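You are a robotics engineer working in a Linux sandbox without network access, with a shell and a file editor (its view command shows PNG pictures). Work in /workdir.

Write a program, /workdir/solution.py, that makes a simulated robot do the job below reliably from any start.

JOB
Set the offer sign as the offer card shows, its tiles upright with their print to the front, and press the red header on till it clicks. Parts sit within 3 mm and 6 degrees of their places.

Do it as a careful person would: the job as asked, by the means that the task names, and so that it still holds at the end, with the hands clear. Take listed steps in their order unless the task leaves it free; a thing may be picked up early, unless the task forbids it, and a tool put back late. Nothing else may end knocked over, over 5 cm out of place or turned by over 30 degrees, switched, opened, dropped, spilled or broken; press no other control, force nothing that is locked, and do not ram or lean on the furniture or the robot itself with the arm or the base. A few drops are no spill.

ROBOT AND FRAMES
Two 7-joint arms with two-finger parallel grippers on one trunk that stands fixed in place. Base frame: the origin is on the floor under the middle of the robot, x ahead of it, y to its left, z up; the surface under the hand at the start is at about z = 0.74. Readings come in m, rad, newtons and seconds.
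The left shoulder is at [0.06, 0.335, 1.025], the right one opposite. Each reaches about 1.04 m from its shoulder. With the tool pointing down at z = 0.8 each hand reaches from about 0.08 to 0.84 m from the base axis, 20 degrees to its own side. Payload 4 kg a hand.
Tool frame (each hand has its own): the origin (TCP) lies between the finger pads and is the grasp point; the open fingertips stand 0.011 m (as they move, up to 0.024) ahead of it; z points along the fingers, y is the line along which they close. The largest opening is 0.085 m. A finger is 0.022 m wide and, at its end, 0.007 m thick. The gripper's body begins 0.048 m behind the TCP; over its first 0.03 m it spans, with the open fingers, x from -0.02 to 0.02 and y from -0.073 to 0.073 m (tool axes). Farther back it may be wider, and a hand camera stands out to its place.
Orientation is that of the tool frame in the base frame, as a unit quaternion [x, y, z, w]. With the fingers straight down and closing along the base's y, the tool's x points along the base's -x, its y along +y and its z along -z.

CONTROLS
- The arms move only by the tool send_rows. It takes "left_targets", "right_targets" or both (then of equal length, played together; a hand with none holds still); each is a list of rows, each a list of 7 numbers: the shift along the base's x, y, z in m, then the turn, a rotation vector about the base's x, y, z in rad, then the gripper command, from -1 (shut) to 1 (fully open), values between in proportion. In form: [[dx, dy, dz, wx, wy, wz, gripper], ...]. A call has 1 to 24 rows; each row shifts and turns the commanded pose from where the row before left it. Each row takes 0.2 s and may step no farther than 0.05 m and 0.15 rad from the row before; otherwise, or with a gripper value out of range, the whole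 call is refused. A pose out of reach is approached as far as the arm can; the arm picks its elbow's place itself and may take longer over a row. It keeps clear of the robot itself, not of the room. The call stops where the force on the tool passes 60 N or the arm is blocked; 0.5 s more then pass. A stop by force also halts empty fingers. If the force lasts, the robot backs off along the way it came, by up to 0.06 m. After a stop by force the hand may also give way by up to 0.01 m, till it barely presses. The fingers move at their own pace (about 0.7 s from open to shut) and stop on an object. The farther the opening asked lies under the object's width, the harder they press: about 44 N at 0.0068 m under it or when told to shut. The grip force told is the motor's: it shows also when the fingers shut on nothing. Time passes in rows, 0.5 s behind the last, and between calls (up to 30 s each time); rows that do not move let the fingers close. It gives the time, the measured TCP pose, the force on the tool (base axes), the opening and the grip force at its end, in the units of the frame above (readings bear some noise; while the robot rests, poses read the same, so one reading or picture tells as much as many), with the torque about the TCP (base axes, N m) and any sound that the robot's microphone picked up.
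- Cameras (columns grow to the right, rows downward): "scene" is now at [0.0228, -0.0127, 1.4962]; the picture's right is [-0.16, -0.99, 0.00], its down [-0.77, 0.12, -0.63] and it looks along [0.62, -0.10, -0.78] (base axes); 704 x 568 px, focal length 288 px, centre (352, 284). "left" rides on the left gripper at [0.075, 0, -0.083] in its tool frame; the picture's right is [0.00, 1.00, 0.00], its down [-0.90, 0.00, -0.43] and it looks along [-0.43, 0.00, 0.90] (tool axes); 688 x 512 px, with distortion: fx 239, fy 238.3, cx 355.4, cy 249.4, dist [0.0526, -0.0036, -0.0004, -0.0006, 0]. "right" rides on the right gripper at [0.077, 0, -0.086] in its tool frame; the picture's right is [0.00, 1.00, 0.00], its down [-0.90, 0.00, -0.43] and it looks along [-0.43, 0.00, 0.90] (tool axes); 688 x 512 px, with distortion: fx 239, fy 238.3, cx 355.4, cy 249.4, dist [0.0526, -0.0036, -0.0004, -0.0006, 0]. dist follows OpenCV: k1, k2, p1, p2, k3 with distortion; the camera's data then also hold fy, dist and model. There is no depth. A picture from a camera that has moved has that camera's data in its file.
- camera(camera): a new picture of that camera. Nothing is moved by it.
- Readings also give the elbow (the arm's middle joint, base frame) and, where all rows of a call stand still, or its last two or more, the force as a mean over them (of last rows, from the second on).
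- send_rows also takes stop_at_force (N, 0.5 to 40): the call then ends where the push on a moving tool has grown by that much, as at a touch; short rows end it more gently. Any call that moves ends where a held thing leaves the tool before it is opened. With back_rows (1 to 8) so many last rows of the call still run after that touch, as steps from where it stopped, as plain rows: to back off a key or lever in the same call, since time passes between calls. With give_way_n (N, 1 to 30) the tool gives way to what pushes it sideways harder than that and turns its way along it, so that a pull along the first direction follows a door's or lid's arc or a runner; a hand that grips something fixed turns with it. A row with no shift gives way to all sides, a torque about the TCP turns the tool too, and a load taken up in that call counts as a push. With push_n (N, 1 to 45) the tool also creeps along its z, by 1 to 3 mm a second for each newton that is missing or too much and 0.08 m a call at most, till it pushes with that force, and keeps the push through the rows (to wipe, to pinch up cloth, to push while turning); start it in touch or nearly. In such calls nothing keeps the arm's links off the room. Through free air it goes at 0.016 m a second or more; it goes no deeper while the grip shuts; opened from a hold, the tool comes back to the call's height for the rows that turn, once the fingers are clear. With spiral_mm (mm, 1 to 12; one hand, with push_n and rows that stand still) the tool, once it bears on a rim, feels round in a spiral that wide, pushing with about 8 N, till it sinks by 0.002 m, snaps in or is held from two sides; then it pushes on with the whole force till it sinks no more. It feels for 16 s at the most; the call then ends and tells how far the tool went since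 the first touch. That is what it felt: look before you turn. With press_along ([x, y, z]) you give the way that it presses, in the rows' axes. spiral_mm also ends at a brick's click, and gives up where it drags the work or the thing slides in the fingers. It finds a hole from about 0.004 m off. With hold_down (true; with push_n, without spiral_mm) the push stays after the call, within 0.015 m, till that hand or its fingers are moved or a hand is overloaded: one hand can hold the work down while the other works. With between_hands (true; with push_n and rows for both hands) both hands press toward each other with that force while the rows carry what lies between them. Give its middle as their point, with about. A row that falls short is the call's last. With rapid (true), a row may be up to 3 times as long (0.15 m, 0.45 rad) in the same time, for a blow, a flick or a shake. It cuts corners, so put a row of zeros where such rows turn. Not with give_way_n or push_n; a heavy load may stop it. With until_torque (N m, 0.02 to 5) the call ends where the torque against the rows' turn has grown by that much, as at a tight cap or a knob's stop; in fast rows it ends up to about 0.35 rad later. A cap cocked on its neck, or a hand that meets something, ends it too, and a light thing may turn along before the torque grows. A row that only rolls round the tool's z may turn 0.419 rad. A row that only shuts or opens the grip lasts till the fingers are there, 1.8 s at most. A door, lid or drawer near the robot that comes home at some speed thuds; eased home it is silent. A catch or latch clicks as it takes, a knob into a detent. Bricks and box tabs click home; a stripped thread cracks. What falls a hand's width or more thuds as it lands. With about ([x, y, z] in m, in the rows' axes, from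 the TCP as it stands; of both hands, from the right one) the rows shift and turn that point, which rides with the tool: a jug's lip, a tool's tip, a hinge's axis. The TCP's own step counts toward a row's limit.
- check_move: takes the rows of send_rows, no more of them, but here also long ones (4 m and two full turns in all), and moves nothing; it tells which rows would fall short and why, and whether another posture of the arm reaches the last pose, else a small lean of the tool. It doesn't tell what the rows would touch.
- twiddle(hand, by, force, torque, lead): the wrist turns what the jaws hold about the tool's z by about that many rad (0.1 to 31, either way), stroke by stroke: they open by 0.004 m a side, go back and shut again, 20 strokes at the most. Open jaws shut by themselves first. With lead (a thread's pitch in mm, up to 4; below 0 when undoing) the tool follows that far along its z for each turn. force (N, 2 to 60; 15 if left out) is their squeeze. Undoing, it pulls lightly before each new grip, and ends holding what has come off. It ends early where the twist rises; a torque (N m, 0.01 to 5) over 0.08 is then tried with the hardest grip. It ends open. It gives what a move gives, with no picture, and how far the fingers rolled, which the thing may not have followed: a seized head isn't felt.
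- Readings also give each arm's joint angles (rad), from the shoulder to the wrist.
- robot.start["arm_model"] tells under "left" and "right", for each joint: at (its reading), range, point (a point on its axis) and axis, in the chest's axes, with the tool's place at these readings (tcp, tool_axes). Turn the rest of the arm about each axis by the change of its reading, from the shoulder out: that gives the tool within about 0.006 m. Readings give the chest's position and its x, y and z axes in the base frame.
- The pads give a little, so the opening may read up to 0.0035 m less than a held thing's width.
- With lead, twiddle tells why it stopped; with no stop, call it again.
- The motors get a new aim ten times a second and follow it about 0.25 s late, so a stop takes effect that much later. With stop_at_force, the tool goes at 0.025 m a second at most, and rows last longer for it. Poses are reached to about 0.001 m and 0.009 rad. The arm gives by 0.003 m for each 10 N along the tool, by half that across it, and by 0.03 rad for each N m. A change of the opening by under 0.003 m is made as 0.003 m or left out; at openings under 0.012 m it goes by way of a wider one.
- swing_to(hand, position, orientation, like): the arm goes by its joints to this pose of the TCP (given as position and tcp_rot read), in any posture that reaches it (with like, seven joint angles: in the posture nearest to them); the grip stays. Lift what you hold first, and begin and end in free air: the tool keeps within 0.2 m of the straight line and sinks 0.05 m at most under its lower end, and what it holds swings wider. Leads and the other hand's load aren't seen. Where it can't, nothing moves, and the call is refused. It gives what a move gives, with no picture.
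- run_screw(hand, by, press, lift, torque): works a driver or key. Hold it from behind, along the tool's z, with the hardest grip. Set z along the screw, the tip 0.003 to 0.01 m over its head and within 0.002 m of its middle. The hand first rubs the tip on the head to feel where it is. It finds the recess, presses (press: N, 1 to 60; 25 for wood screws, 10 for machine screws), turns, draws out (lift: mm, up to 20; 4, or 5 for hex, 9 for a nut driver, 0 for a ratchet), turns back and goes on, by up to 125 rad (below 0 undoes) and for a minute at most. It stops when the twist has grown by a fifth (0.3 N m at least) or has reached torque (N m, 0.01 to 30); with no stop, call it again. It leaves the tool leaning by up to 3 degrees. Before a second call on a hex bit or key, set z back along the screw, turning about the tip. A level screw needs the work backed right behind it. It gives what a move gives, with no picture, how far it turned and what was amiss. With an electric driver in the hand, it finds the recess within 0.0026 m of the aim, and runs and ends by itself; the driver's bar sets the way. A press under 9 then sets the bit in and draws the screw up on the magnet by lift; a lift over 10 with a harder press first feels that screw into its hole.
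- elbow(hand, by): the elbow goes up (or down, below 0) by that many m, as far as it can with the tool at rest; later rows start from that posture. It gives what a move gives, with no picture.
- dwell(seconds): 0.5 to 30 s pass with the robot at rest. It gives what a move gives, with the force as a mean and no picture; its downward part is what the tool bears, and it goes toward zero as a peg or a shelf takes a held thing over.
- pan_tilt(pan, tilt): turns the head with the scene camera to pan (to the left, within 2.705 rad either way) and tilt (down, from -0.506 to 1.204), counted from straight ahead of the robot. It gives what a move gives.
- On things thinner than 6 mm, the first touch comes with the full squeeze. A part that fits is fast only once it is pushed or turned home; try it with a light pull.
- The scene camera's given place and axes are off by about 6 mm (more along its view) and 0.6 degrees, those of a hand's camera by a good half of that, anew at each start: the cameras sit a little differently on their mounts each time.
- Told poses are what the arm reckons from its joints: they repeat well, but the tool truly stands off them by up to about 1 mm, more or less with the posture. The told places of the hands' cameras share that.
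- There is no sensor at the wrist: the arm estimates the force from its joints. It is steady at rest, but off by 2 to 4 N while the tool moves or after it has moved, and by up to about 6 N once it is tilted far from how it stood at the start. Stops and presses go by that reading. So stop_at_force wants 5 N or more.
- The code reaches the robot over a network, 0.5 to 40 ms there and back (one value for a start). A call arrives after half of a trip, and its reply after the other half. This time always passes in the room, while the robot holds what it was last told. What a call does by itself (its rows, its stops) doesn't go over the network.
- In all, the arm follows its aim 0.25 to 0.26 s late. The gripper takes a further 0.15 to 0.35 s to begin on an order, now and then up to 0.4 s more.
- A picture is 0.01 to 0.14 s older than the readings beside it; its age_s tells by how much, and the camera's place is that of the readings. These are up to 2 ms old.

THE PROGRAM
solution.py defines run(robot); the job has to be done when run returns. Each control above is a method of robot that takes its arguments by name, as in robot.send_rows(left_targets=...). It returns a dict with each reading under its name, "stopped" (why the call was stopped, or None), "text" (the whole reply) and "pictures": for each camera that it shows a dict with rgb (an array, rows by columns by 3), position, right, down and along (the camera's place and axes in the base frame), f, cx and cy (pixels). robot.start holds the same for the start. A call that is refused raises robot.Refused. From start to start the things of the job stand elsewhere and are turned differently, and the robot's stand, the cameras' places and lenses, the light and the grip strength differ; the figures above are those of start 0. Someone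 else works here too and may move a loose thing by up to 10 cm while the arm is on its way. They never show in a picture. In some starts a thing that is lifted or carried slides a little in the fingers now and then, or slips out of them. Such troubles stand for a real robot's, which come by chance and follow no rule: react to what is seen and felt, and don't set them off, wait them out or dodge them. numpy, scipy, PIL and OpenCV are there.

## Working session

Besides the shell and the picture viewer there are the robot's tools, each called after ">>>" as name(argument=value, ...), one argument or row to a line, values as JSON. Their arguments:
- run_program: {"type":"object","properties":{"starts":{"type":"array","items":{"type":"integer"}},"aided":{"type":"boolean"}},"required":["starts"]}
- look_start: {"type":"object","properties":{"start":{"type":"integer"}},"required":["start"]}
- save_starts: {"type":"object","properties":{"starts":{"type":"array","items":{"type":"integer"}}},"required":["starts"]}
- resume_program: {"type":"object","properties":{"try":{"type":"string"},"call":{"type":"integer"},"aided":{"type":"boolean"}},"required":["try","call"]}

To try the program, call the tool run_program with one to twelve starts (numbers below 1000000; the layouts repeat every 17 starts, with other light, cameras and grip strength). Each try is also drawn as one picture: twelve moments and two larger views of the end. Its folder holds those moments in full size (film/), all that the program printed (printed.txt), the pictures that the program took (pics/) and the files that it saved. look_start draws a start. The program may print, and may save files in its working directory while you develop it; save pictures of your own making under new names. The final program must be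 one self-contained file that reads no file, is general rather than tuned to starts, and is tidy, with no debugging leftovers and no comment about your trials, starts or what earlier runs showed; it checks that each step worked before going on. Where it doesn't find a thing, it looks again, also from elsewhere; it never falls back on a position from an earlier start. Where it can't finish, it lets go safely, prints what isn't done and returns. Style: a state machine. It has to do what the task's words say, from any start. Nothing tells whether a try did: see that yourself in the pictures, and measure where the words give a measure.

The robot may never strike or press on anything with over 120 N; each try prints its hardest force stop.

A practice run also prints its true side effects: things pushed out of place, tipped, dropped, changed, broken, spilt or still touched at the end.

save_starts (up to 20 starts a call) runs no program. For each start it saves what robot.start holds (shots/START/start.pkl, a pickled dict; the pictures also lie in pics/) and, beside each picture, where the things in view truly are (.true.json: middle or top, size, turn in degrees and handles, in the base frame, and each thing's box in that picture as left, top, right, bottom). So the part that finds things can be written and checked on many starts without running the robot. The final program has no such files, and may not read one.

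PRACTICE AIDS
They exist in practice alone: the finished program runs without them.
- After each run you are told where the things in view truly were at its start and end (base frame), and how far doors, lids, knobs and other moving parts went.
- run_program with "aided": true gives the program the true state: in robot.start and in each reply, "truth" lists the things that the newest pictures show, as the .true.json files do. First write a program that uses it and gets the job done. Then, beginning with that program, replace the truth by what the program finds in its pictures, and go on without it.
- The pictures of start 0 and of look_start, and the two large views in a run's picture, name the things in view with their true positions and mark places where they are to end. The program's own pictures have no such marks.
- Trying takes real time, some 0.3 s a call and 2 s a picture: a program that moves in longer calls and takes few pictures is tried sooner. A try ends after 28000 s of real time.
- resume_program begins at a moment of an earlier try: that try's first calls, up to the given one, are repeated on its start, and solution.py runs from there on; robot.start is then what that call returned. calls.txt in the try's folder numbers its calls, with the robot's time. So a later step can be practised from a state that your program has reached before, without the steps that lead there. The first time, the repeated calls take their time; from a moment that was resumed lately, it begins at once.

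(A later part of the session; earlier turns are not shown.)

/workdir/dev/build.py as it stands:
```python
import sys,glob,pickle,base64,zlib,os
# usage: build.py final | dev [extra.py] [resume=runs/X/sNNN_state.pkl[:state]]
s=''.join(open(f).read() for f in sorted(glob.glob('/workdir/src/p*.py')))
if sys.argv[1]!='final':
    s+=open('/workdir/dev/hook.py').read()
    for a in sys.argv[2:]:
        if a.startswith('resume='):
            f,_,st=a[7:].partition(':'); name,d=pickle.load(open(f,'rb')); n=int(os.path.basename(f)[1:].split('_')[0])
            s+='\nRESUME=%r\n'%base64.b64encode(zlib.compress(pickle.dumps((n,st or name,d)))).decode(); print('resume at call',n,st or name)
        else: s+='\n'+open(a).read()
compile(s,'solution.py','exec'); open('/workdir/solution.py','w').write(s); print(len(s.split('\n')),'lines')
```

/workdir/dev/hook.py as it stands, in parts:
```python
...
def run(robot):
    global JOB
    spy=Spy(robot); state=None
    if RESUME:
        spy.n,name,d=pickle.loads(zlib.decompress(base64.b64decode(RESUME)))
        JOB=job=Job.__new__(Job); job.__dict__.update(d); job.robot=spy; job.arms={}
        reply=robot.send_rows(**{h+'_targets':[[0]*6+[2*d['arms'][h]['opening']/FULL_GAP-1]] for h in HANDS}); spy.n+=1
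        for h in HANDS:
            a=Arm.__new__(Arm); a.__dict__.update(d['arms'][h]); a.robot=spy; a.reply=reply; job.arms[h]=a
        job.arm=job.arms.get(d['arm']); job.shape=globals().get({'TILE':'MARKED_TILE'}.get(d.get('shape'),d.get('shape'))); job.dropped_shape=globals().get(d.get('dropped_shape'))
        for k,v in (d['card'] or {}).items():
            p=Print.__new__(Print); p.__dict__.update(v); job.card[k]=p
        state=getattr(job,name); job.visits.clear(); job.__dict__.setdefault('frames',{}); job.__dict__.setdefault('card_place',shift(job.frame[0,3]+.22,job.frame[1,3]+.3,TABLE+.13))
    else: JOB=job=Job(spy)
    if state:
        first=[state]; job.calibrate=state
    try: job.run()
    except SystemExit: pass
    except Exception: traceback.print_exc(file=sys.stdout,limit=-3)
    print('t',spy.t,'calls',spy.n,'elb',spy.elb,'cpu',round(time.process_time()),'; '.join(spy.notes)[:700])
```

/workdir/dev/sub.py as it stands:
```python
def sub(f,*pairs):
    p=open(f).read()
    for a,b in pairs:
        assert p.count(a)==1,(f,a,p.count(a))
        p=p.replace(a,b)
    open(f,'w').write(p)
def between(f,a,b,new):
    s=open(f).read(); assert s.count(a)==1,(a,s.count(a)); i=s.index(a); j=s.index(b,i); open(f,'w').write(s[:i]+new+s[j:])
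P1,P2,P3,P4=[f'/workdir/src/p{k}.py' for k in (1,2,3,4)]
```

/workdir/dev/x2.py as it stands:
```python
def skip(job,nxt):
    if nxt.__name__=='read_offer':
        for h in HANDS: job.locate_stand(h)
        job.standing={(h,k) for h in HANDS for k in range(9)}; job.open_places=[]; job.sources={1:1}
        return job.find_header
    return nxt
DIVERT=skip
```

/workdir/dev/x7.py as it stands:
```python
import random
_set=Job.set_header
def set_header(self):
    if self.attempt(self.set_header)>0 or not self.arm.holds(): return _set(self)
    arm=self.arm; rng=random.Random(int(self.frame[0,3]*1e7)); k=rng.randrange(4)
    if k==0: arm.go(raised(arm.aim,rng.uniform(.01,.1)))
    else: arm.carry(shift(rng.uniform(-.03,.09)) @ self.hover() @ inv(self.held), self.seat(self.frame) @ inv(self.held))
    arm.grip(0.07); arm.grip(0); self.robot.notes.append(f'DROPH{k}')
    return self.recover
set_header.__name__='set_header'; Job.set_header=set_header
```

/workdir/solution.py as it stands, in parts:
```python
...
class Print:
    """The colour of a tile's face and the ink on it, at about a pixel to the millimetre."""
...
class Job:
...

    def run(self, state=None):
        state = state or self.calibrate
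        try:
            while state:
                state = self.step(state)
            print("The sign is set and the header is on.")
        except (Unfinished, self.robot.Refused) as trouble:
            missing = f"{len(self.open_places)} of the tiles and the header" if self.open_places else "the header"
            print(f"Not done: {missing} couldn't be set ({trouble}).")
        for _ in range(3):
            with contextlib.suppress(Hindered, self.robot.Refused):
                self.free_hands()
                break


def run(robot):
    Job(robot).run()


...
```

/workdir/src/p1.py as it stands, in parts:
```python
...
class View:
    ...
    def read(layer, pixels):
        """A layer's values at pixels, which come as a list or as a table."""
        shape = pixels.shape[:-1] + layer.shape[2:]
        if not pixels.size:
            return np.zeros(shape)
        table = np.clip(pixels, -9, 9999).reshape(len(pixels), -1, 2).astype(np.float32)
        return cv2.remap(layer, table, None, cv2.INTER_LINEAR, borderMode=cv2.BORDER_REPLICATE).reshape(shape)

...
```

>>> run_program(
  starts=[47,48,49,50,56,61],
)

```text
start 47: the program ran to its end; ended at 55 s after 22 calls; force stops 0; side effects: none; picture: runs/035_start47/film.png
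truly, at the start (base frame, m): letter n tile middle [0.427, 0.291, 0.769], turned -77.0 degrees; figure seven tile middle [0.443, 0.223, 0.769], turned -77.0 degrees; letter s tile middle [0.459, 0.155, 0.769], turned -77.0 degrees; stroke tile middle [0.51, 0.311, 0.769], turned -77.0 degrees; letter d tile middle [0.542, 0.175, 0.769], turned -77.0 degrees; letter l tile middle [0.592, 0.33, 0.769], turned -77.0 degrees; letter p tile middle [0.548, -0.186, 0.769], turned -107.0 degrees; letter y tile middle [0.528, -0.253, 0.769], turned -107.0 degrees; rupee tile middle [0.508, -0.32, 0.769], turned -107.0 degrees; letter i tile middle [0.629, -0.211, 0.769], turned -107.0 degrees; figure nine tile middle [0.609, -0.278, 0.769], turned -107.0 degrees; letter o tile middle [0.589, -0.345, 0.769], turned -107.0 degrees; red sign header middle [0.508, -0.032, 0.753], turned -136.0 degrees; figure six tile middle [0.526, 0.243, 0.769], turned -77.0 degrees; tile stand middle [0.526, 0.243, 0.748], turned -77.0 degrees; tile stand middle [0.609, -0.278, 0.748], turned -107.0 degrees
truly, at the end (base frame, m): letter n tile middle [0.427, 0.291, 0.769], turned -77.0 degrees; figure seven tile middle [0.443, 0.223, 0.769], turned -77.0 degrees; letter s tile middle [0.459, 0.155, 0.769], turned -77.0 degrees; stroke tile middle [0.51, 0.311, 0.769], turned -77.0 degrees; letter d tile middle [0.542, 0.175, 0.769], turned -77.0 degrees; letter l tile middle [0.592, 0.33, 0.769], turned -77.0 degrees; letter p tile middle [0.548, -0.186, 0.769], turned -107.0 degrees; letter y tile middle [0.528, -0.253, 0.769], turned -107.0 degrees; rupee tile middle [0.508, -0.32, 0.769], turned -107.0 degrees; letter i tile middle [0.629, -0.211, 0.769], turned -107.0 degrees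; figure nine tile middle [0.609, -0.278, 0.769], turned -107.0 degrees; letter o tile middle [0.589, -0.345, 0.769], turned -107.0 degrees; red sign header middle [0.508, -0.032, 0.753], turned -136.0 degrees; figure six tile middle [0.526, 0.243, 0.769], turned -77.0 degrees; tile stand middle [0.526, 0.243, 0.748], turned -77.0 degrees
Traceback (most recent call last):
ValueError: not enough values to unpack (expected 2, got 0)

During handling of the above exception, another exception occurred:

Traceback (most recent call last):
  File "solution.py", line 1086, in <genexpr>
    return min(shape.distance(apply(inv(pose), points)) for shape, pose in things)
                                    ~~~^^^^^^
numpy.linalg.LinAlgError: 0-dimensional array given. Array must be at least two-dimensional
t 54.7 calls 22 elb 0.271 cpu 2

start 48: the program ran to its end; ended at 49 s after 24 calls; force stops 0; side effects: none; picture: runs/035_start48/film.png
truly, at the start (base frame, m): letter n tile middle [0.507, 0.287, 0.769], turned -95.0 degrees; figure seven tile middle [0.5, 0.217, 0.769], turned -95.0 degrees; letter s tile middle [0.493, 0.148, 0.769], turned -95.0 degrees; stroke tile middle [0.591, 0.279, 0.769], turned -95.0 degrees; letter d tile middle [0.578, 0.14, 0.769], turned -95.0 degrees; letter l tile middle [0.676, 0.271, 0.769], turned -95.0 degrees; letter p tile middle [0.509, -0.247, 0.769], turned -86.0 degrees; letter y tile middle [0.513, -0.317, 0.769], turned -86.0 degrees; rupee tile middle [0.518, -0.387, 0.769], turned -86.0 degrees; letter i tile middle [0.593, -0.242, 0.769], turned -86.0 degrees; figure nine tile middle [0.598, -0.312, 0.769], turned -86.0 degrees; letter o tile middle [0.602, -0.382, 0.769], turned -86.0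 degrees; red sign header middle [0.501, -0.036, 0.759], turned -89.0 degrees
truly, at the end (base frame, m): letter n tile middle [0.507, 0.287, 0.769], turned -95.0 degrees; figure seven tile middle [0.5, 0.217, 0.769], turned -95.0 degrees; letter s tile middle [0.493, 0.148, 0.769], turned -95.0 degrees; stroke tile middle [0.591, 0.279, 0.769], turned -95.0 degrees; letter d tile middle [0.578, 0.14, 0.769], turned -95.0 degrees; letter l tile middle [0.676, 0.271, 0.769], turned -95.0 degrees; letter p tile middle [0.509, -0.247, 0.769], turned -86.0 degrees; letter y tile middle [0.513, -0.317, 0.769], turned -86.0 degrees; rupee tile middle [0.518, -0.387, 0.769], turned -86.0 degrees; letter i tile middle [0.593, -0.242, 0.769], turned -86.0 degrees; figure nine tile middle [0.598, -0.312, 0.769], turned -86.0 degrees; letter o tile middle [0.602, -0.382, 0.769], turned -86.0 degrees; red sign header middle [0.501, -0.036, 0.759], turned -89.0 degrees; figure six tile middle [0.585, 0.209, 0.769], turned -95.0 degrees; tile stand middle [0.585, 0.209, 0.748], turned -95.0 degrees; offer card middle [0.818, 0.292, 0.873], turned -89.0 degrees
Traceback (most recent call last):
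ValueError: not enough values to unpack (expected 2, got 0)

During handling of the above exception, another exception occurred:

Traceback (most recent call last):
  File "solution.py", line 1086, in <genexpr>
    return min(shape.distance(apply(inv(pose), points)) for shape, pose in things)
                                    ~~~^^^^^^
numpy.linalg.LinAlgError: 0-dimensional array given. Array must be at least two-dimensional
t 49.4 calls 24 elb 0.2611 cpu 2

start 49: the program ran to its end; ended at 72 s after 27 calls; force stops 0; side effects: none; picture: runs/035_start49/film.png
truly, at the start (base frame, m): letter n tile middle [0.63, 0.312, 0.769], turned -94.0 degrees; figure seven tile middle [0.625, 0.242, 0.769], turned -94.0 degrees; letter s tile middle [0.62, 0.172, 0.769], turned -94.0 degrees; stroke tile middle [0.715, 0.306, 0.769], turned -94.0 degrees; letter d tile middle [0.705, 0.166, 0.769], turned -94.0 degrees; letter l tile middle [0.799, 0.3, 0.769], turned -94.0 degrees; letter p tile middle [0.672, -0.222, 0.769], turned -104.0 degrees; letter y tile middle [0.656, -0.29, 0.769], turned -104.0 degrees; rupee tile middle [0.639, -0.358, 0.769], turned -104.0 degrees; letter i tile middle [0.755, -0.242, 0.769], turned -104.0 degrees; figure nine tile middle [0.738, -0.31, 0.769], turned -104.0 degrees; letter o tile middle [0.722, -0.378, 0.769], turned -104.0 degrees; red sign header middle [0.542, 0.014, 0.759], turned -99.0 degrees
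truly, at the end (base frame, m): letter n tile middle [0.63, 0.312, 0.769], turned -94.0 degrees; figure seven tile middle [0.625, 0.242, 0.769], turned -94.0 degrees; letter s tile middle [0.62, 0.172, 0.769], turned -94.0 degrees; stroke tile middle [0.715, 0.306, 0.769], turned -94.0 degrees; letter d tile middle [0.705, 0.166, 0.769], turned -94.0 degrees; letter l tile middle [0.799, 0.3, 0.769], turned -94.0 degrees; letter p tile middle [0.672, -0.222, 0.769], turned -104.0 degrees; letter y tile middle [0.656, -0.29, 0.769], turned -104.0 degrees; rupee tile middle [0.639, -0.358, 0.769], turned -104.0 degrees; letter i tile middle [0.755, -0.242, 0.769], turned -104.0 degrees; figure nine tile middle [0.738, -0.31, 0.769], turned -104.0 degrees; letter o tile middle [0.722, -0.378, 0.769], turned -104.0 degrees; red sign header middle [0.542, 0.014, 0.759], turned -99.0 degrees; red bumper middle [0.62, -0.54, 0.751], turned -90.0 degrees; tile stand middle [0.738, -0.31, 0.748], turned -104.0 degrees
Traceback (most recent call last):
ValueError: not enough values to unpack (expected 2, got 0)

During handling of the above exception, another exception occurred:

Traceback (most recent call last):
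  File "solution.py", line 1086, in <genexpr>
    return min(shape.distance(apply(inv(pose), points)) for shape, pose in things)
                                    ~~~^^^^^^
numpy.linalg.LinAlgError: 0-dimensional array given. Array must be at least two-dimensional
t 72.2 calls 27 elb 0.278 cpu 2

start 50: the program ran to its end; ended at 62 s after 24 calls; force stops 0; side effects: none; picture: runs/035_start50/film.png
truly, at the start (base frame, m): letter n tile middle [0.589, 0.268, 0.769], turned -90.0 degrees; figure seven tile middle [0.589, 0.198, 0.769], turned -90.0 degrees; letter s tile middle [0.59, 0.128, 0.769], turned -90.0 degrees; stroke tile middle [0.674, 0.269, 0.769], turned -90.0 degrees; letter d tile middle [0.675, 0.129, 0.769], turned -90.0 degrees; letter l tile middle [0.759, 0.27, 0.769], turned -90.0 degrees; letter p tile middle [0.537, -0.293, 0.769], turned -72.0 degrees; letter y tile middle [0.56, -0.359, 0.769], turned -72.0 degrees; rupee tile middle [0.582, -0.426, 0.769], turned -72.0 degrees; letter i tile middle [0.618, -0.266, 0.769], turned -72.0 degrees; figure nine tile middle [0.64, -0.332, 0.769], turned -72.0 degrees; letter o tile middle [0.662, -0.399, 0.769], turned -72.0 degrees; red sign header middle [0.518, -0.061, 0.759], turned -76.0 degrees
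truly, at the end (base frame, m): letter n tile middle [0.589, 0.268, 0.769], turned -90.0 degrees; figure seven tile middle [0.589, 0.198, 0.769], turned -90.0 degrees; letter s tile middle [0.59, 0.128, 0.769], turned -90.0 degrees; stroke tile middle [0.674, 0.269, 0.769], turned -90.0 degrees; letter d tile middle [0.675, 0.129, 0.769], turned -90.0 degrees; letter l tile middle [0.759, 0.27, 0.769], turned -90.0 degrees; letter p tile middle [0.537, -0.293, 0.769], turned -72.0 degrees; letter y tile middle [0.56, -0.359, 0.769], turned -72.0 degrees; rupee tile middle [0.582, -0.426, 0.769], turned -72.0 degrees; letter i tile middle [0.618, -0.266, 0.769], turned -72.0 degrees; figure nine tile middle [0.64, -0.332, 0.769], turned -72.0 degrees; letter o tile middle [0.662, -0.399, 0.769], turned -72.0 degrees; red sign header middle [0.518, -0.061, 0.759], turned -76.0 degrees; figure six tile middle [0.674, 0.199, 0.769], turned -90.0 degrees; tile stand middle [0.674, 0.199, 0.748], turned -90.0 degrees
Traceback (most recent call last):
ValueError: not enough values to unpack (expected 2, got 0)

During handling of the above exception, another exception occurred:

Traceback (most recent call last):
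  File "solution.py", line 1086, in <genexpr>
    return min(shape.distance(apply(inv(pose), points)) for shape, pose in things)
                                    ~~~^^^^^^
numpy.linalg.LinAlgError: 0-dimensional array given. Array must be at least two-dimensional
t 61.8 calls 24 elb 0.2722 cpu 2

start 56: the program ran to its end; ended at 69 s after 26 calls; force stops 0; side effects: none; picture: runs/035_start56/film.png
truly, at the start (base frame, m): letter n tile middle [0.535, 0.272, 0.769], turned -97.0 degrees; figure seven tile middle [0.526, 0.203, 0.769], turned -97.0 degrees; letter s tile middle [0.518, 0.133, 0.769], turned -97.0 degrees; stroke tile middle [0.619, 0.262, 0.769], turned -97.0 degrees; letter d tile middle [0.602, 0.123, 0.769], turned -97.0 degrees; letter l tile middle [0.704, 0.252, 0.769], turned -97.0 degrees; letter p tile middle [0.678, -0.287, 0.769], turned -90.0 degrees; letter y tile middle [0.678, -0.357, 0.769], turned -90.0 degrees; rupee tile middle [0.678, -0.427, 0.769], turned -90.0 degrees; letter i tile middle [0.763, -0.287, 0.769], turned -90.0 degrees; figure nine tile middle [0.763, -0.357, 0.769], turned -90.0 degrees; letter o tile middle [0.763, -0.427, 0.769], turned -90.0 degrees; red sign header middle [0.606, -0.107, 0.753], turned -134.0 degrees; figure six tile middle [0.611, 0.193, 0.769], turned -97.0 degrees; tile stand middle [0.611, 0.193, 0.748], turned -97.0 degrees
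truly, at the end (base frame, m): letter n tile middle [0.535, 0.272, 0.769], turned -97.0 degrees; figure seven tile middle [0.526, 0.203, 0.769], turned -97.0 degrees; letter s tile middle [0.518, 0.133, 0.769], turned -97.0 degrees; stroke tile middle [0.619, 0.262, 0.769], turned -97.0 degrees; letter d tile middle [0.602, 0.123, 0.769], turned -97.0 degrees; letter l tile middle [0.704, 0.252, 0.769], turned -97.0 degrees; letter p tile middle [0.678, -0.287, 0.769], turned -90.0 degrees; letter y tile middle [0.678, -0.357, 0.769], turned -90.0 degrees; rupee tile middle [0.678, -0.427, 0.769], turned -90.0 degrees; letter i tile middle [0.763, -0.287, 0.769], turned -90.0 degrees; figure nine tile middle [0.763, -0.357, 0.769], turned -90.0 degrees; letter o tile middle [0.763, -0.427, 0.769], turned -90.0 degrees; red sign header middle [0.606, -0.107, 0.753], turned -134.0 degrees; figure six tile middle [0.611, 0.193, 0.769], turned -97.0 degrees; tile stand middle [0.611, 0.193, 0.748], turned -97.0 degrees
Traceback (most recent call last):
ValueError: not enough values to unpack (expected 2, got 0)

During handling of the above exception, another exception occurred:

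Traceback (most recent call last):
  File "solution.py", line 1086, in <genexpr>
    return min(shape.distance(apply(inv(pose), points)) for shape, pose in things)
                                    ~~~^^^^^^
numpy.linalg.LinAlgError: 0-dimensional array given. Array must be at least two-dimensional
t 68.6 calls 26 elb 0.296 cpu 2

start 61: the program ran to its end; ended at 52 s after 24 calls; force stops 0; side effects: none; picture: runs/035_start61/film.png
truly, at the start (base frame, m): letter n tile middle [0.45, 0.223, 0.769], turned -59.0 degrees; figure seven tile middle [0.486, 0.163, 0.769], turned -59.0 degrees; letter s tile middle [0.523, 0.103, 0.769], turned -59.0 degrees; stroke tile middle [0.522, 0.267, 0.769], turned -59.0 degrees; letter d tile middle [0.595, 0.148, 0.769], turned -59.0 degrees; letter l tile middle [0.595, 0.312, 0.769], turned -59.0 degrees; letter p tile middle [0.499, -0.22, 0.769], turned -108.0 degrees; letter y tile middle [0.477, -0.286, 0.769], turned -108.0 degrees; rupee tile middle [0.454, -0.352, 0.769], turned -108.0 degrees; letter i tile middle [0.579, -0.247, 0.769], turned -108.0 degrees; figure nine tile middle [0.557, -0.313, 0.769], turned -108.0 degrees; letter o tile middle [0.535, -0.379, 0.769], turned -108.0 degrees; red sign header middle [0.496, -0.066, 0.753], turned -51.0 degrees; figure six tile middle [0.559, 0.207, 0.769], turned -59.0 degrees; tile stand middle [0.559, 0.207, 0.748], turned -59.0 degrees
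truly, at the end (base frame, m): letter n tile middle [0.45, 0.223, 0.769], turned -59.0 degrees; figure seven tile middle [0.486, 0.163, 0.769], turned -59.0 degrees; letter s tile middle [0.523, 0.103, 0.769], turned -59.0 degrees; stroke tile middle [0.522, 0.267, 0.769], turned -59.0 degrees; letter d tile middle [0.595, 0.148, 0.769], turned -59.0 degrees; letter l tile middle [0.595, 0.312, 0.769], turned -59.0 degrees; letter p tile middle [0.499, -0.22, 0.769], turned -108.0 degrees; letter y tile middle [0.477, -0.286, 0.769], turned -108.0 degrees; rupee tile middle [0.454, -0.352, 0.769], turned -108.0 degrees; letter i tile middle [0.579, -0.247, 0.769], turned -108.0 degrees; figure nine tile middle [0.557, -0.313, 0.769], turned -108.0 degrees; letter o tile middle [0.535, -0.379, 0.769], turned -108.0 degrees; red sign header middle [0.496, -0.066, 0.753], turned -51.0 degrees; figure six tile middle [0.559, 0.207, 0.769], turned -59.0 degrees; tile stand middle [0.559, 0.207, 0.748], turned -59.0 degrees; tile stand middle [0.557, -0.313, 0.748], turned -108.0 degrees
Traceback (most recent call last):
ValueError: not enough values to unpack (expected 2, got 0)

During handling of the above exception, another exception occurred:

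Traceback (most recent call last):
  File "solution.py", line 1086, in <genexpr>
    return min(shape.distance(apply(inv(pose), points)) for shape, pose in things)
                                    ~~~^^^^^^
numpy.linalg.LinAlgError: 0-dimensional array given. Array must be at least two-dimensional
t 52.1 calls 24 elb 0.262 cpu 2
```

```bash
cd /workdir && sed -i 's/job.sources={1:1}/job.sources={1:1}; job.card_place=shift(job.frame[0,3]+.22,job.frame[1,3]+.3,TABLE+.13)/' dev/x2.py && sed -i 's/traceback.print_exc(file=sys.stdout,limit=-3)/print(traceback.format_exc(limit=-4,chain=False)[-500:])/' dev/hook.py && python3 dev/build.py dev dev/x2.py dev/x7.py
```

```text
1807 lines
```

>>> run_program(
  starts=[47,49,56,61],
)

```text
start 47: the program ran to its end; ended at 249 s after 127 calls; force stops 0; side effects: none; picture: runs/036_start47/film.png
truly, at the start (base frame, m): letter n tile middle [0.427, 0.291, 0.769], turned -77.0 degrees; figure seven tile middle [0.443, 0.223, 0.769], turned -77.0 degrees; letter s tile middle [0.459, 0.155, 0.769], turned -77.0 degrees; stroke tile middle [0.51, 0.311, 0.769], turned -77.0 degrees; letter d tile middle [0.542, 0.175, 0.769], turned -77.0 degrees; letter l tile middle [0.592, 0.33, 0.769], turned -77.0 degrees; letter p tile middle [0.548, -0.186, 0.769], turned -107.0 degrees; letter y tile middle [0.528, -0.253, 0.769], turned -107.0 degrees; rupee tile middle [0.508, -0.32, 0.769], turned -107.0 degrees; letter i tile middle [0.629, -0.211, 0.769], turned -107.0 degrees; figure nine tile middle [0.609, -0.278, 0.769], turned -107.0 degrees; letter o tile middle [0.589, -0.345, 0.769], turned -107.0 degrees; red sign header middle [0.508, -0.032, 0.753], turned -136.0 degrees; figure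 six tile middle [0.526, 0.243, 0.769], turned -77.0 degrees; tile stand middle [0.526, 0.243, 0.748], turned -77.0 degrees; tile stand middle [0.609, -0.278, 0.748], turned -107.0 degrees
truly, at the end (base frame, m): letter n tile middle [0.427, 0.291, 0.769], turned -77.0 degrees; figure seven tile middle [0.443, 0.223, 0.769], turned -77.0 degrees; letter s tile middle [0.459, 0.155, 0.769], turned -77.0 degrees; stroke tile middle [0.51, 0.311, 0.769], turned -77.0 degrees; letter d tile middle [0.542, 0.175, 0.769], turned -77.0 degrees; letter l tile middle [0.592, 0.33, 0.769], turned -77.0 degrees; letter p tile middle [0.548, -0.186, 0.769], turned -107.0 degrees; letter y tile middle [0.528, -0.253, 0.769], turned -107.0 degrees; rupee tile middle [0.508, -0.32, 0.769], turned -107.0 degrees; letter i tile middle [0.629, -0.211, 0.769], turned -107.0 degrees; figure nine tile middle [0.609, -0.278, 0.769], turned -107.0 degrees; letter o tile middle [0.589, -0.345, 0.769], turned -107.0 degrees; red sign header middle [0.67, -0.01, 0.925], turned -90.0 degrees; figure six tile middle [0.526, 0.243, 0.769], turned -77.0 degrees; tile stand middle [0.526, 0.243, 0.748], turned -77.0 degrees; tile stand middle [0.609, -0.278, 0.748], turned -107.0 degrees
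The sign is set and the header is on.
t 249.4 calls 127 elb 0.349 cpu 5 #53 set_header: thud; DROPH1; #54 REC; again find_header/0; again pick_header/0; again turn_header/0; again set_header/0; #120 press_header: snap

start 49: the program ran to its end; ended at 257 s after 114 calls; force stops 0; side effects: none; picture: runs/036_start49/film.png
truly, at the start (base frame, m): letter n tile middle [0.63, 0.312, 0.769], turned -94.0 degrees; figure seven tile middle [0.625, 0.242, 0.769], turned -94.0 degrees; letter s tile middle [0.62, 0.172, 0.769], turned -94.0 degrees; stroke tile middle [0.715, 0.306, 0.769], turned -94.0 degrees; letter d tile middle [0.705, 0.166, 0.769], turned -94.0 degrees; letter l tile middle [0.799, 0.3, 0.769], turned -94.0 degrees; letter p tile middle [0.672, -0.222, 0.769], turned -104.0 degrees; letter y tile middle [0.656, -0.29, 0.769], turned -104.0 degrees; rupee tile middle [0.639, -0.358, 0.769], turned -104.0 degrees; letter i tile middle [0.755, -0.242, 0.769], turned -104.0 degrees; figure nine tile middle [0.738, -0.31, 0.769], turned -104.0 degrees; letter o tile middle [0.722, -0.378, 0.769], turned -104.0 degrees; red sign header middle [0.542, 0.014, 0.759], turned -99.0 degrees
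truly, at the end (base frame, m): letter n tile middle [0.63, 0.312, 0.769], turned -94.0 degrees; figure seven tile middle [0.625, 0.242, 0.769], turned -94.0 degrees; letter s tile middle [0.62, 0.172, 0.769], turned -94.0 degrees; stroke tile middle [0.715, 0.306, 0.769], turned -94.0 degrees; letter d tile middle [0.705, 0.166, 0.769], turned -94.0 degrees; letter l tile middle [0.799, 0.3, 0.769], turned -94.0 degrees; letter p tile middle [0.672, -0.222, 0.769], turned -104.0 degrees; letter y tile middle [0.656, -0.29, 0.769], turned -104.0 degrees; rupee tile middle [0.639, -0.358, 0.769], turned -104.0 degrees; letter i tile middle [0.755, -0.242, 0.769], turned -104.0 degrees; figure nine tile middle [0.738, -0.31, 0.769], turned -104.0 degrees; letter o tile middle [0.722, -0.378, 0.769], turned -104.0 degrees; red sign header middle [0.72, -0.01, 0.925], turned -90.0 degrees; figure six tile middle [0.71, 0.236, 0.769], turned -94.0 degrees; red bumper middle [0.62, -0.54, 0.751], turned -90.0 degrees; tile stand middle [0.71, 0.236, 0.748], turned -94.0 degrees
The sign is set and the header is on.
t 257.4 calls 114 elb 0.3378 cpu 5 #42 set_header: thud; DROPH1; #43 REC; again find_header/0; again pick_header/0; again set_header/0; #107 press_header: snap

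start 56: the program ran to its end; ended at 354 s after 165 calls; force stops 0; side effects: none; picture: runs/036_start56/film.png
truly, at the start (base frame, m): letter n tile middle [0.535, 0.272, 0.769], turned -97.0 degrees; figure seven tile middle [0.526, 0.203, 0.769], turned -97.0 degrees; letter s tile middle [0.518, 0.133, 0.769], turned -97.0 degrees; stroke tile middle [0.619, 0.262, 0.769], turned -97.0 degrees; letter d tile middle [0.602, 0.123, 0.769], turned -97.0 degrees; letter l tile middle [0.704, 0.252, 0.769], turned -97.0 degrees; letter p tile middle [0.678, -0.287, 0.769], turned -90.0 degrees; letter y tile middle [0.678, -0.357, 0.769], turned -90.0 degrees; rupee tile middle [0.678, -0.427, 0.769], turned -90.0 degrees; letter i tile middle [0.763, -0.287, 0.769], turned -90.0 degrees; figure nine tile middle [0.763, -0.357, 0.769], turned -90.0 degrees; letter o tile middle [0.763, -0.427, 0.769], turned -90.0 degrees; red sign header middle [0.606, -0.107, 0.753], turned -134.0 degrees; figure six tile middle [0.611, 0.193, 0.769], turned -97.0 degrees; tile stand middle [0.611, 0.193, 0.748], turned -97.0 degrees
truly, at the end (base frame, m): letter n tile middle [0.535, 0.272, 0.769], turned -97.0 degrees; figure seven tile middle [0.526, 0.203, 0.769], turned -97.0 degrees; letter s tile middle [0.518, 0.133, 0.769], turned -97.0 degrees; stroke tile middle [0.619, 0.262, 0.769], turned -97.0 degrees; letter d tile middle [0.602, 0.123, 0.769], turned -97.0 degrees; letter l tile middle [0.704, 0.252, 0.769], turned -97.0 degrees; letter p tile middle [0.678, -0.287, 0.769], turned -90.0 degrees; letter y tile middle [0.678, -0.357, 0.769], turned -90.0 degrees; rupee tile middle [0.678, -0.427, 0.769], turned -90.0 degrees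; letter i tile middle [0.763, -0.287, 0.769], turned -90.0 degrees; figure nine tile middle [0.763, -0.357, 0.769], turned -90.0 degrees; letter o tile middle [0.763, -0.427, 0.769], turned -90.0 degrees; red sign header middle [0.77, -0.06, 0.925], turned -90.0 degrees; figure six tile middle [0.611, 0.193, 0.769], turned -97.0 degrees; tile stand middle [0.611, 0.193, 0.748], turned -97.0 degrees; red bumper middle [0.67, -0.59, 0.751], turned -90.0 degrees
The sign is set and the header is on.
t 353.5 calls 163 elb 0.335 cpu 9 drag_h; again find_header/0; again pick_header/0; #73 refused; #92 set_header: thud; DROPH1; #93 REC; again find_header/0; again pick_header/0; #119 refused; again turn_header/0; again set_header/0; #156 press_header: snap

start 61: the program ran to its end; ended at 312 s after 148 calls; force stops 0; side effects: none; picture: runs/036_start61/film.png
truly, at the start (base frame, m): letter n tile middle [0.45, 0.223, 0.769], turned -59.0 degrees; figure seven tile middle [0.486, 0.163, 0.769], turned -59.0 degrees; letter s tile middle [0.523, 0.103, 0.769], turned -59.0 degrees; stroke tile middle [0.522, 0.267, 0.769], turned -59.0 degrees; letter d tile middle [0.595, 0.148, 0.769], turned -59.0 degrees; letter l tile middle [0.595, 0.312, 0.769], turned -59.0 degrees; letter p tile middle [0.499, -0.22, 0.769], turned -108.0 degrees; letter y tile middle [0.477, -0.286, 0.769], turned -108.0 degrees; rupee tile middle [0.454, -0.352, 0.769], turned -108.0 degrees; letter i tile middle [0.579, -0.247, 0.769], turned -108.0 degrees; figure nine tile middle [0.557, -0.313, 0.769], turned -108.0 degrees; letter o tile middle [0.535, -0.379, 0.769], turned -108.0 degrees; red sign header middle [0.496, -0.066, 0.753], turned -51.0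 degrees; figure six tile middle [0.559, 0.207, 0.769], turned -59.0 degrees; tile stand middle [0.559, 0.207, 0.748], turned -59.0 degrees
truly, at the end (base frame, m): letter n tile middle [0.45, 0.223, 0.769], turned -59.0 degrees; figure seven tile middle [0.486, 0.163, 0.769], turned -59.0 degrees; letter s tile middle [0.523, 0.103, 0.769], turned -59.0 degrees; stroke tile middle [0.522, 0.267, 0.769], turned -59.0 degrees; letter d tile middle [0.595, 0.148, 0.769], turned -59.0 degrees; letter l tile middle [0.595, 0.312, 0.769], turned -59.0 degrees; letter p tile middle [0.499, -0.22, 0.769], turned -108.0 degrees; letter y tile middle [0.477, -0.286, 0.769], turned -108.0 degrees; rupee tile middle [0.454, -0.352, 0.769], turned -108.0 degrees; letter i tile middle [0.579, -0.247, 0.769], turned -108.0 degrees; figure nine tile middle [0.557, -0.313, 0.769], turned -108.0 degrees; letter o tile middle [0.535, -0.379, 0.769], turned -108.0 degrees; red sign header middle [0.67, -0.06, 0.925], turned 90.0 degrees; figure six tile middle [0.559, 0.207, 0.769], turned -59.0 degrees; tile stand middle [0.559, 0.207, 0.748], turned -59.0 degrees; tile stand middle [0.557, -0.313, 0.748], turned -108.0 degrees
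The sign is set and the header is on.
t 311.8 calls 148 elb 0.364 cpu 8 #55 set_header: thud; DROPH3; #56 REC; again find_header/0; again pick_header/0; drag_h; again find_header/0; again pick_header/0; again turn_header/0; again set_header/0; #141 press_header: snap
```

```bash
cd /workdir && cp -r src dev/src_036 && python3 - <<'E'
import sys; sys.path.insert(0,'dev')
from sub import *
sub(P4,('''    def run(self, state=None):
        state = state or self.calibrate
''','''    def run(self):
        state = self.calibrate
'''))
E
python3 dev/build.py final && python3 - <<'E'
import ast,re,collections
s=open('/workdir/solution.py').read(); t=ast.parse(s)
names=set()
for n in ast.walk(t):
    if isinstance(n,(ast.FunctionDef,ast.ClassDef)): names.add(n.name)
    if isinstance(n,(ast.Import,ast.ImportFrom)): names|={(a.asname or a.name) for a in n.names}
    if isinstance(n,ast.Attribute) and isinstance(n.ctx,ast.Store): names.add(n.attr)
for n in t.body:
    if isinstance(n,ast.Assign): names|={x.id for tg in n.targets for x in ast.walk(tg) if isinstance(x,ast.Name)}
used=collections.Counter([n.id for n in ast.walk(t) if isinstance(n,ast.Name) and isinstance(n.ctx,ast.Load)]+[n.attr for n in ast.walk(t) if isinstance(n,ast.Attribute) and isinstance(n.ctx,ast.Load)])
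print('unused',[n for n in names if not used[n]])
for f in ast.walk(t):
    if isinstance(f,ast.FunctionDef):
        ld={n.id for n in ast.walk(f) if isinstance(n,ast.Name) and isinstance(n.ctx,ast.Load)}
        st={n.id for n in ast.walk(f) if isinstance(n,ast.Name) and isinstance(n.ctx,ast.Store)}|{a.arg for a in f.args.args}
        if st-ld-{'_','self'}: print(f.name,st-ld-{'_','self'})
print([ (i+1,len(l)) for i,l in enumerate(s.split('\n')) if len(l)>130])
print([l for l in s.split('\n') if '#' in l and '-----' not in l or 'print(' in l and 'Print(' not in l])
E
sed -n '1,/^class View/p' src/p1.py
```

```text
1705 lines
unused ['__getitem__', 'rays']
[(424, 134), (506, 133), (727, 132), (1199, 132), (1501, 132), (1586, 132)]
["# The edges of one open finger and half the palm that the hand's camera sees against the room, in tool axes.", '            print("The sign is set and the header is on.")', '            print(f"Not done: {missing} couldn\'t be set ({trouble}).")']
"""Sets the offer sign as the offer card shows and presses the red header on.

A pose is a 4 x 4 matrix in the base frame. A thing's own x points from its front to its back, its y to the
left as one faces its front, and its z up.
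"""
import collections
import contextlib
import copy
import functools
import itertools
import math

import cv2
import numpy as np
from scipy import ndimage
from scipy.optimize import linear_sum_assignment, linprog
from scipy.spatial.transform import Rotation

TABLE = 0.74
HANDS = ("left", "right")
SIDES, OTHER = {"left": 1, "right": -1}, {"left": "right", "right": "left"}
QUARTERS = np.arange(4) * math.pi / 2


# ---------------------------------------------------------------- poses

def placed(position, rotation=np.eye(3)):
    pose = np.eye(4)
    pose[:3, :3], pose[:3, 3] = rotation, position
    return pose


def shift(x=0.0, y=0.0, z=0.0):
    return placed((x, y, z))


def turn(axis, angle):
    i, j = {"x": (1, 2), "y": (2, 0), "z": (0, 1)}[axis]
    pose = np.eye(4)
    pose[i, i] = pose[j, j] = math.cos(angle)
    pose[j, i], pose[i, j] = math.sin(angle), -math.sin(angle)
    return pose


def stepped(steps):
    """The pose or poses of (shift, rotation vector)."""
    steps = np.asarray(steps, float)
    poses = np.zeros(steps.shape[:-1] + (4, 4))
    poses[..., :3, :3] = Rotation.from_rotvec(steps[..., 3:]).as_matrix()
    poses[..., :3, 3], poses[..., 3, 3] = steps[..., :3], 1
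    return poses


def apply(pose, points):
    return points @ np.swapaxes(pose[..., :3, :3], -1, -2) + pose[..., None, :3, 3]


def raised(pose, by):
    return shift(z=by) @ pose


def heading(pose):
    return math.atan2(-pose[0, 1], pose[1, 1])


def apart(one, other):
    """The distance and the angle between two poses."""
    return (np.linalg.norm(one[:3, 3] - other[:3, 3]),
            Rotation.from_matrix(one[:3, :3].T @ other[:3, :3]).magnitude())


def slid(pose, seen):
    """A pose shifted and turned on the level to where its thing is seen."""
    angle = Rotation.from_matrix(seen[:3, :3] @ pose[:3, :3].T).as_rotvec()[2]
    return placed((*seen[:2, 3], pose[2, 3]), (turn("z", angle) @ pose)[:3, :3])


def crossing(starts, through):
    """The point nearest to lines, each from a start through a point."""
    ways = unit(through - starts)
    across = np.eye(3) - 0.999 * ways[:, :, None] * ways[:, None]
    return np.linalg.solve(across.sum(0), (across @ through[:, :, None]).sum(0)[:, 0])


def grid(*axes):
    return np.stack(np.meshgrid(*axes, indexing="ij"), -1).reshape(-1, len(axes)).astype(float)


def unit(vectors):
    return vectors / np.maximum(np.linalg.norm(vectors, axis=-1, keepdims=True), 1e-12)


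def ramp(value, low, high):
    return np.clip((value - low) / (high - low), 0, 1)


inv = np.linalg.inv


# ---------------------------------------------------------------- pictures

class View:
```

```bash
cd /workdir && wc -l solution.py src/*.py && grep -n "def rays" -A12 src/p1.py && awk 'length>130 {print FILENAME": "FNR": "$0}' src/*.py
```

```text
  1704 solution.py
   343 src/p1.py
   330 src/p2.py
   271 src/p3.py
   760 src/p4.py
  3408 total
169:    def rays(self, pixels):
170-        """The directions, in the base frame, in which pixels look."""
171-        lens = self.picture
172-        matrix = np.array([[lens["f"], 0, lens["cx"]], [0, lens.get("fy", lens["f"]), lens["cy"]], [0, 0, 1]])
173-        flat = cv2.undistortPoints(np.reshape(pixels, (-1, 1, 2)).astype(float), matrix,
174-                                   np.array(lens.get("dist", [0] * 5), float))[:, 0]
175-        return np.column_stack([flat, np.ones(len(flat))]) @ self.pose[:3, :3].T
176-
177-    def sees(self, pixels):
178-        return self.read(self.free, pixels) > 0.99
179-
180-    def ending(self, material, inner, outer):
181-        """How clearly a material ends between inner and outer pixels; "any" is whatever isn't black."""
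src/p2.py: 81:     return max((fit([view], FRAME, "dark", expected, slack, reaches=reaches[first:]) for first in range(3)), key=lambda seen: seen[1])
src/p2.py: 163:             flat, good = fit(views, shape, "any", settle(TILE, pose), (0.001, 0.002, 0.002, 0.04, 0.005, 0.005), reaches=(3, 2, 1.5))
src/p3.py: 54:         joints = [(half, tips - 0.047), (half + 0.01, tips - 0.034), (half + 0.034, tips - 0.042), (0.078, -0.085), (0.002, -0.075)]
src/p4.py: 255:             return (giver.effort(given, backed_off(giver.hand, given)) + taker.effort(backed_off(taker.hand, taken), taken, *onward)
src/p4.py: 557:                 grips += [(abs(tilt) / 20 + 800 * lift + 50 * abs(along), low_grip(TILE, axes @ face @ shift(along, 0, lift), tilt))
src/p4.py: 642:                     grip = low_grip(HEADER, inv(header) @ righted(header) @ shift(y=-0.025 * side) @ turn("z", -side * math.pi / 2))
```

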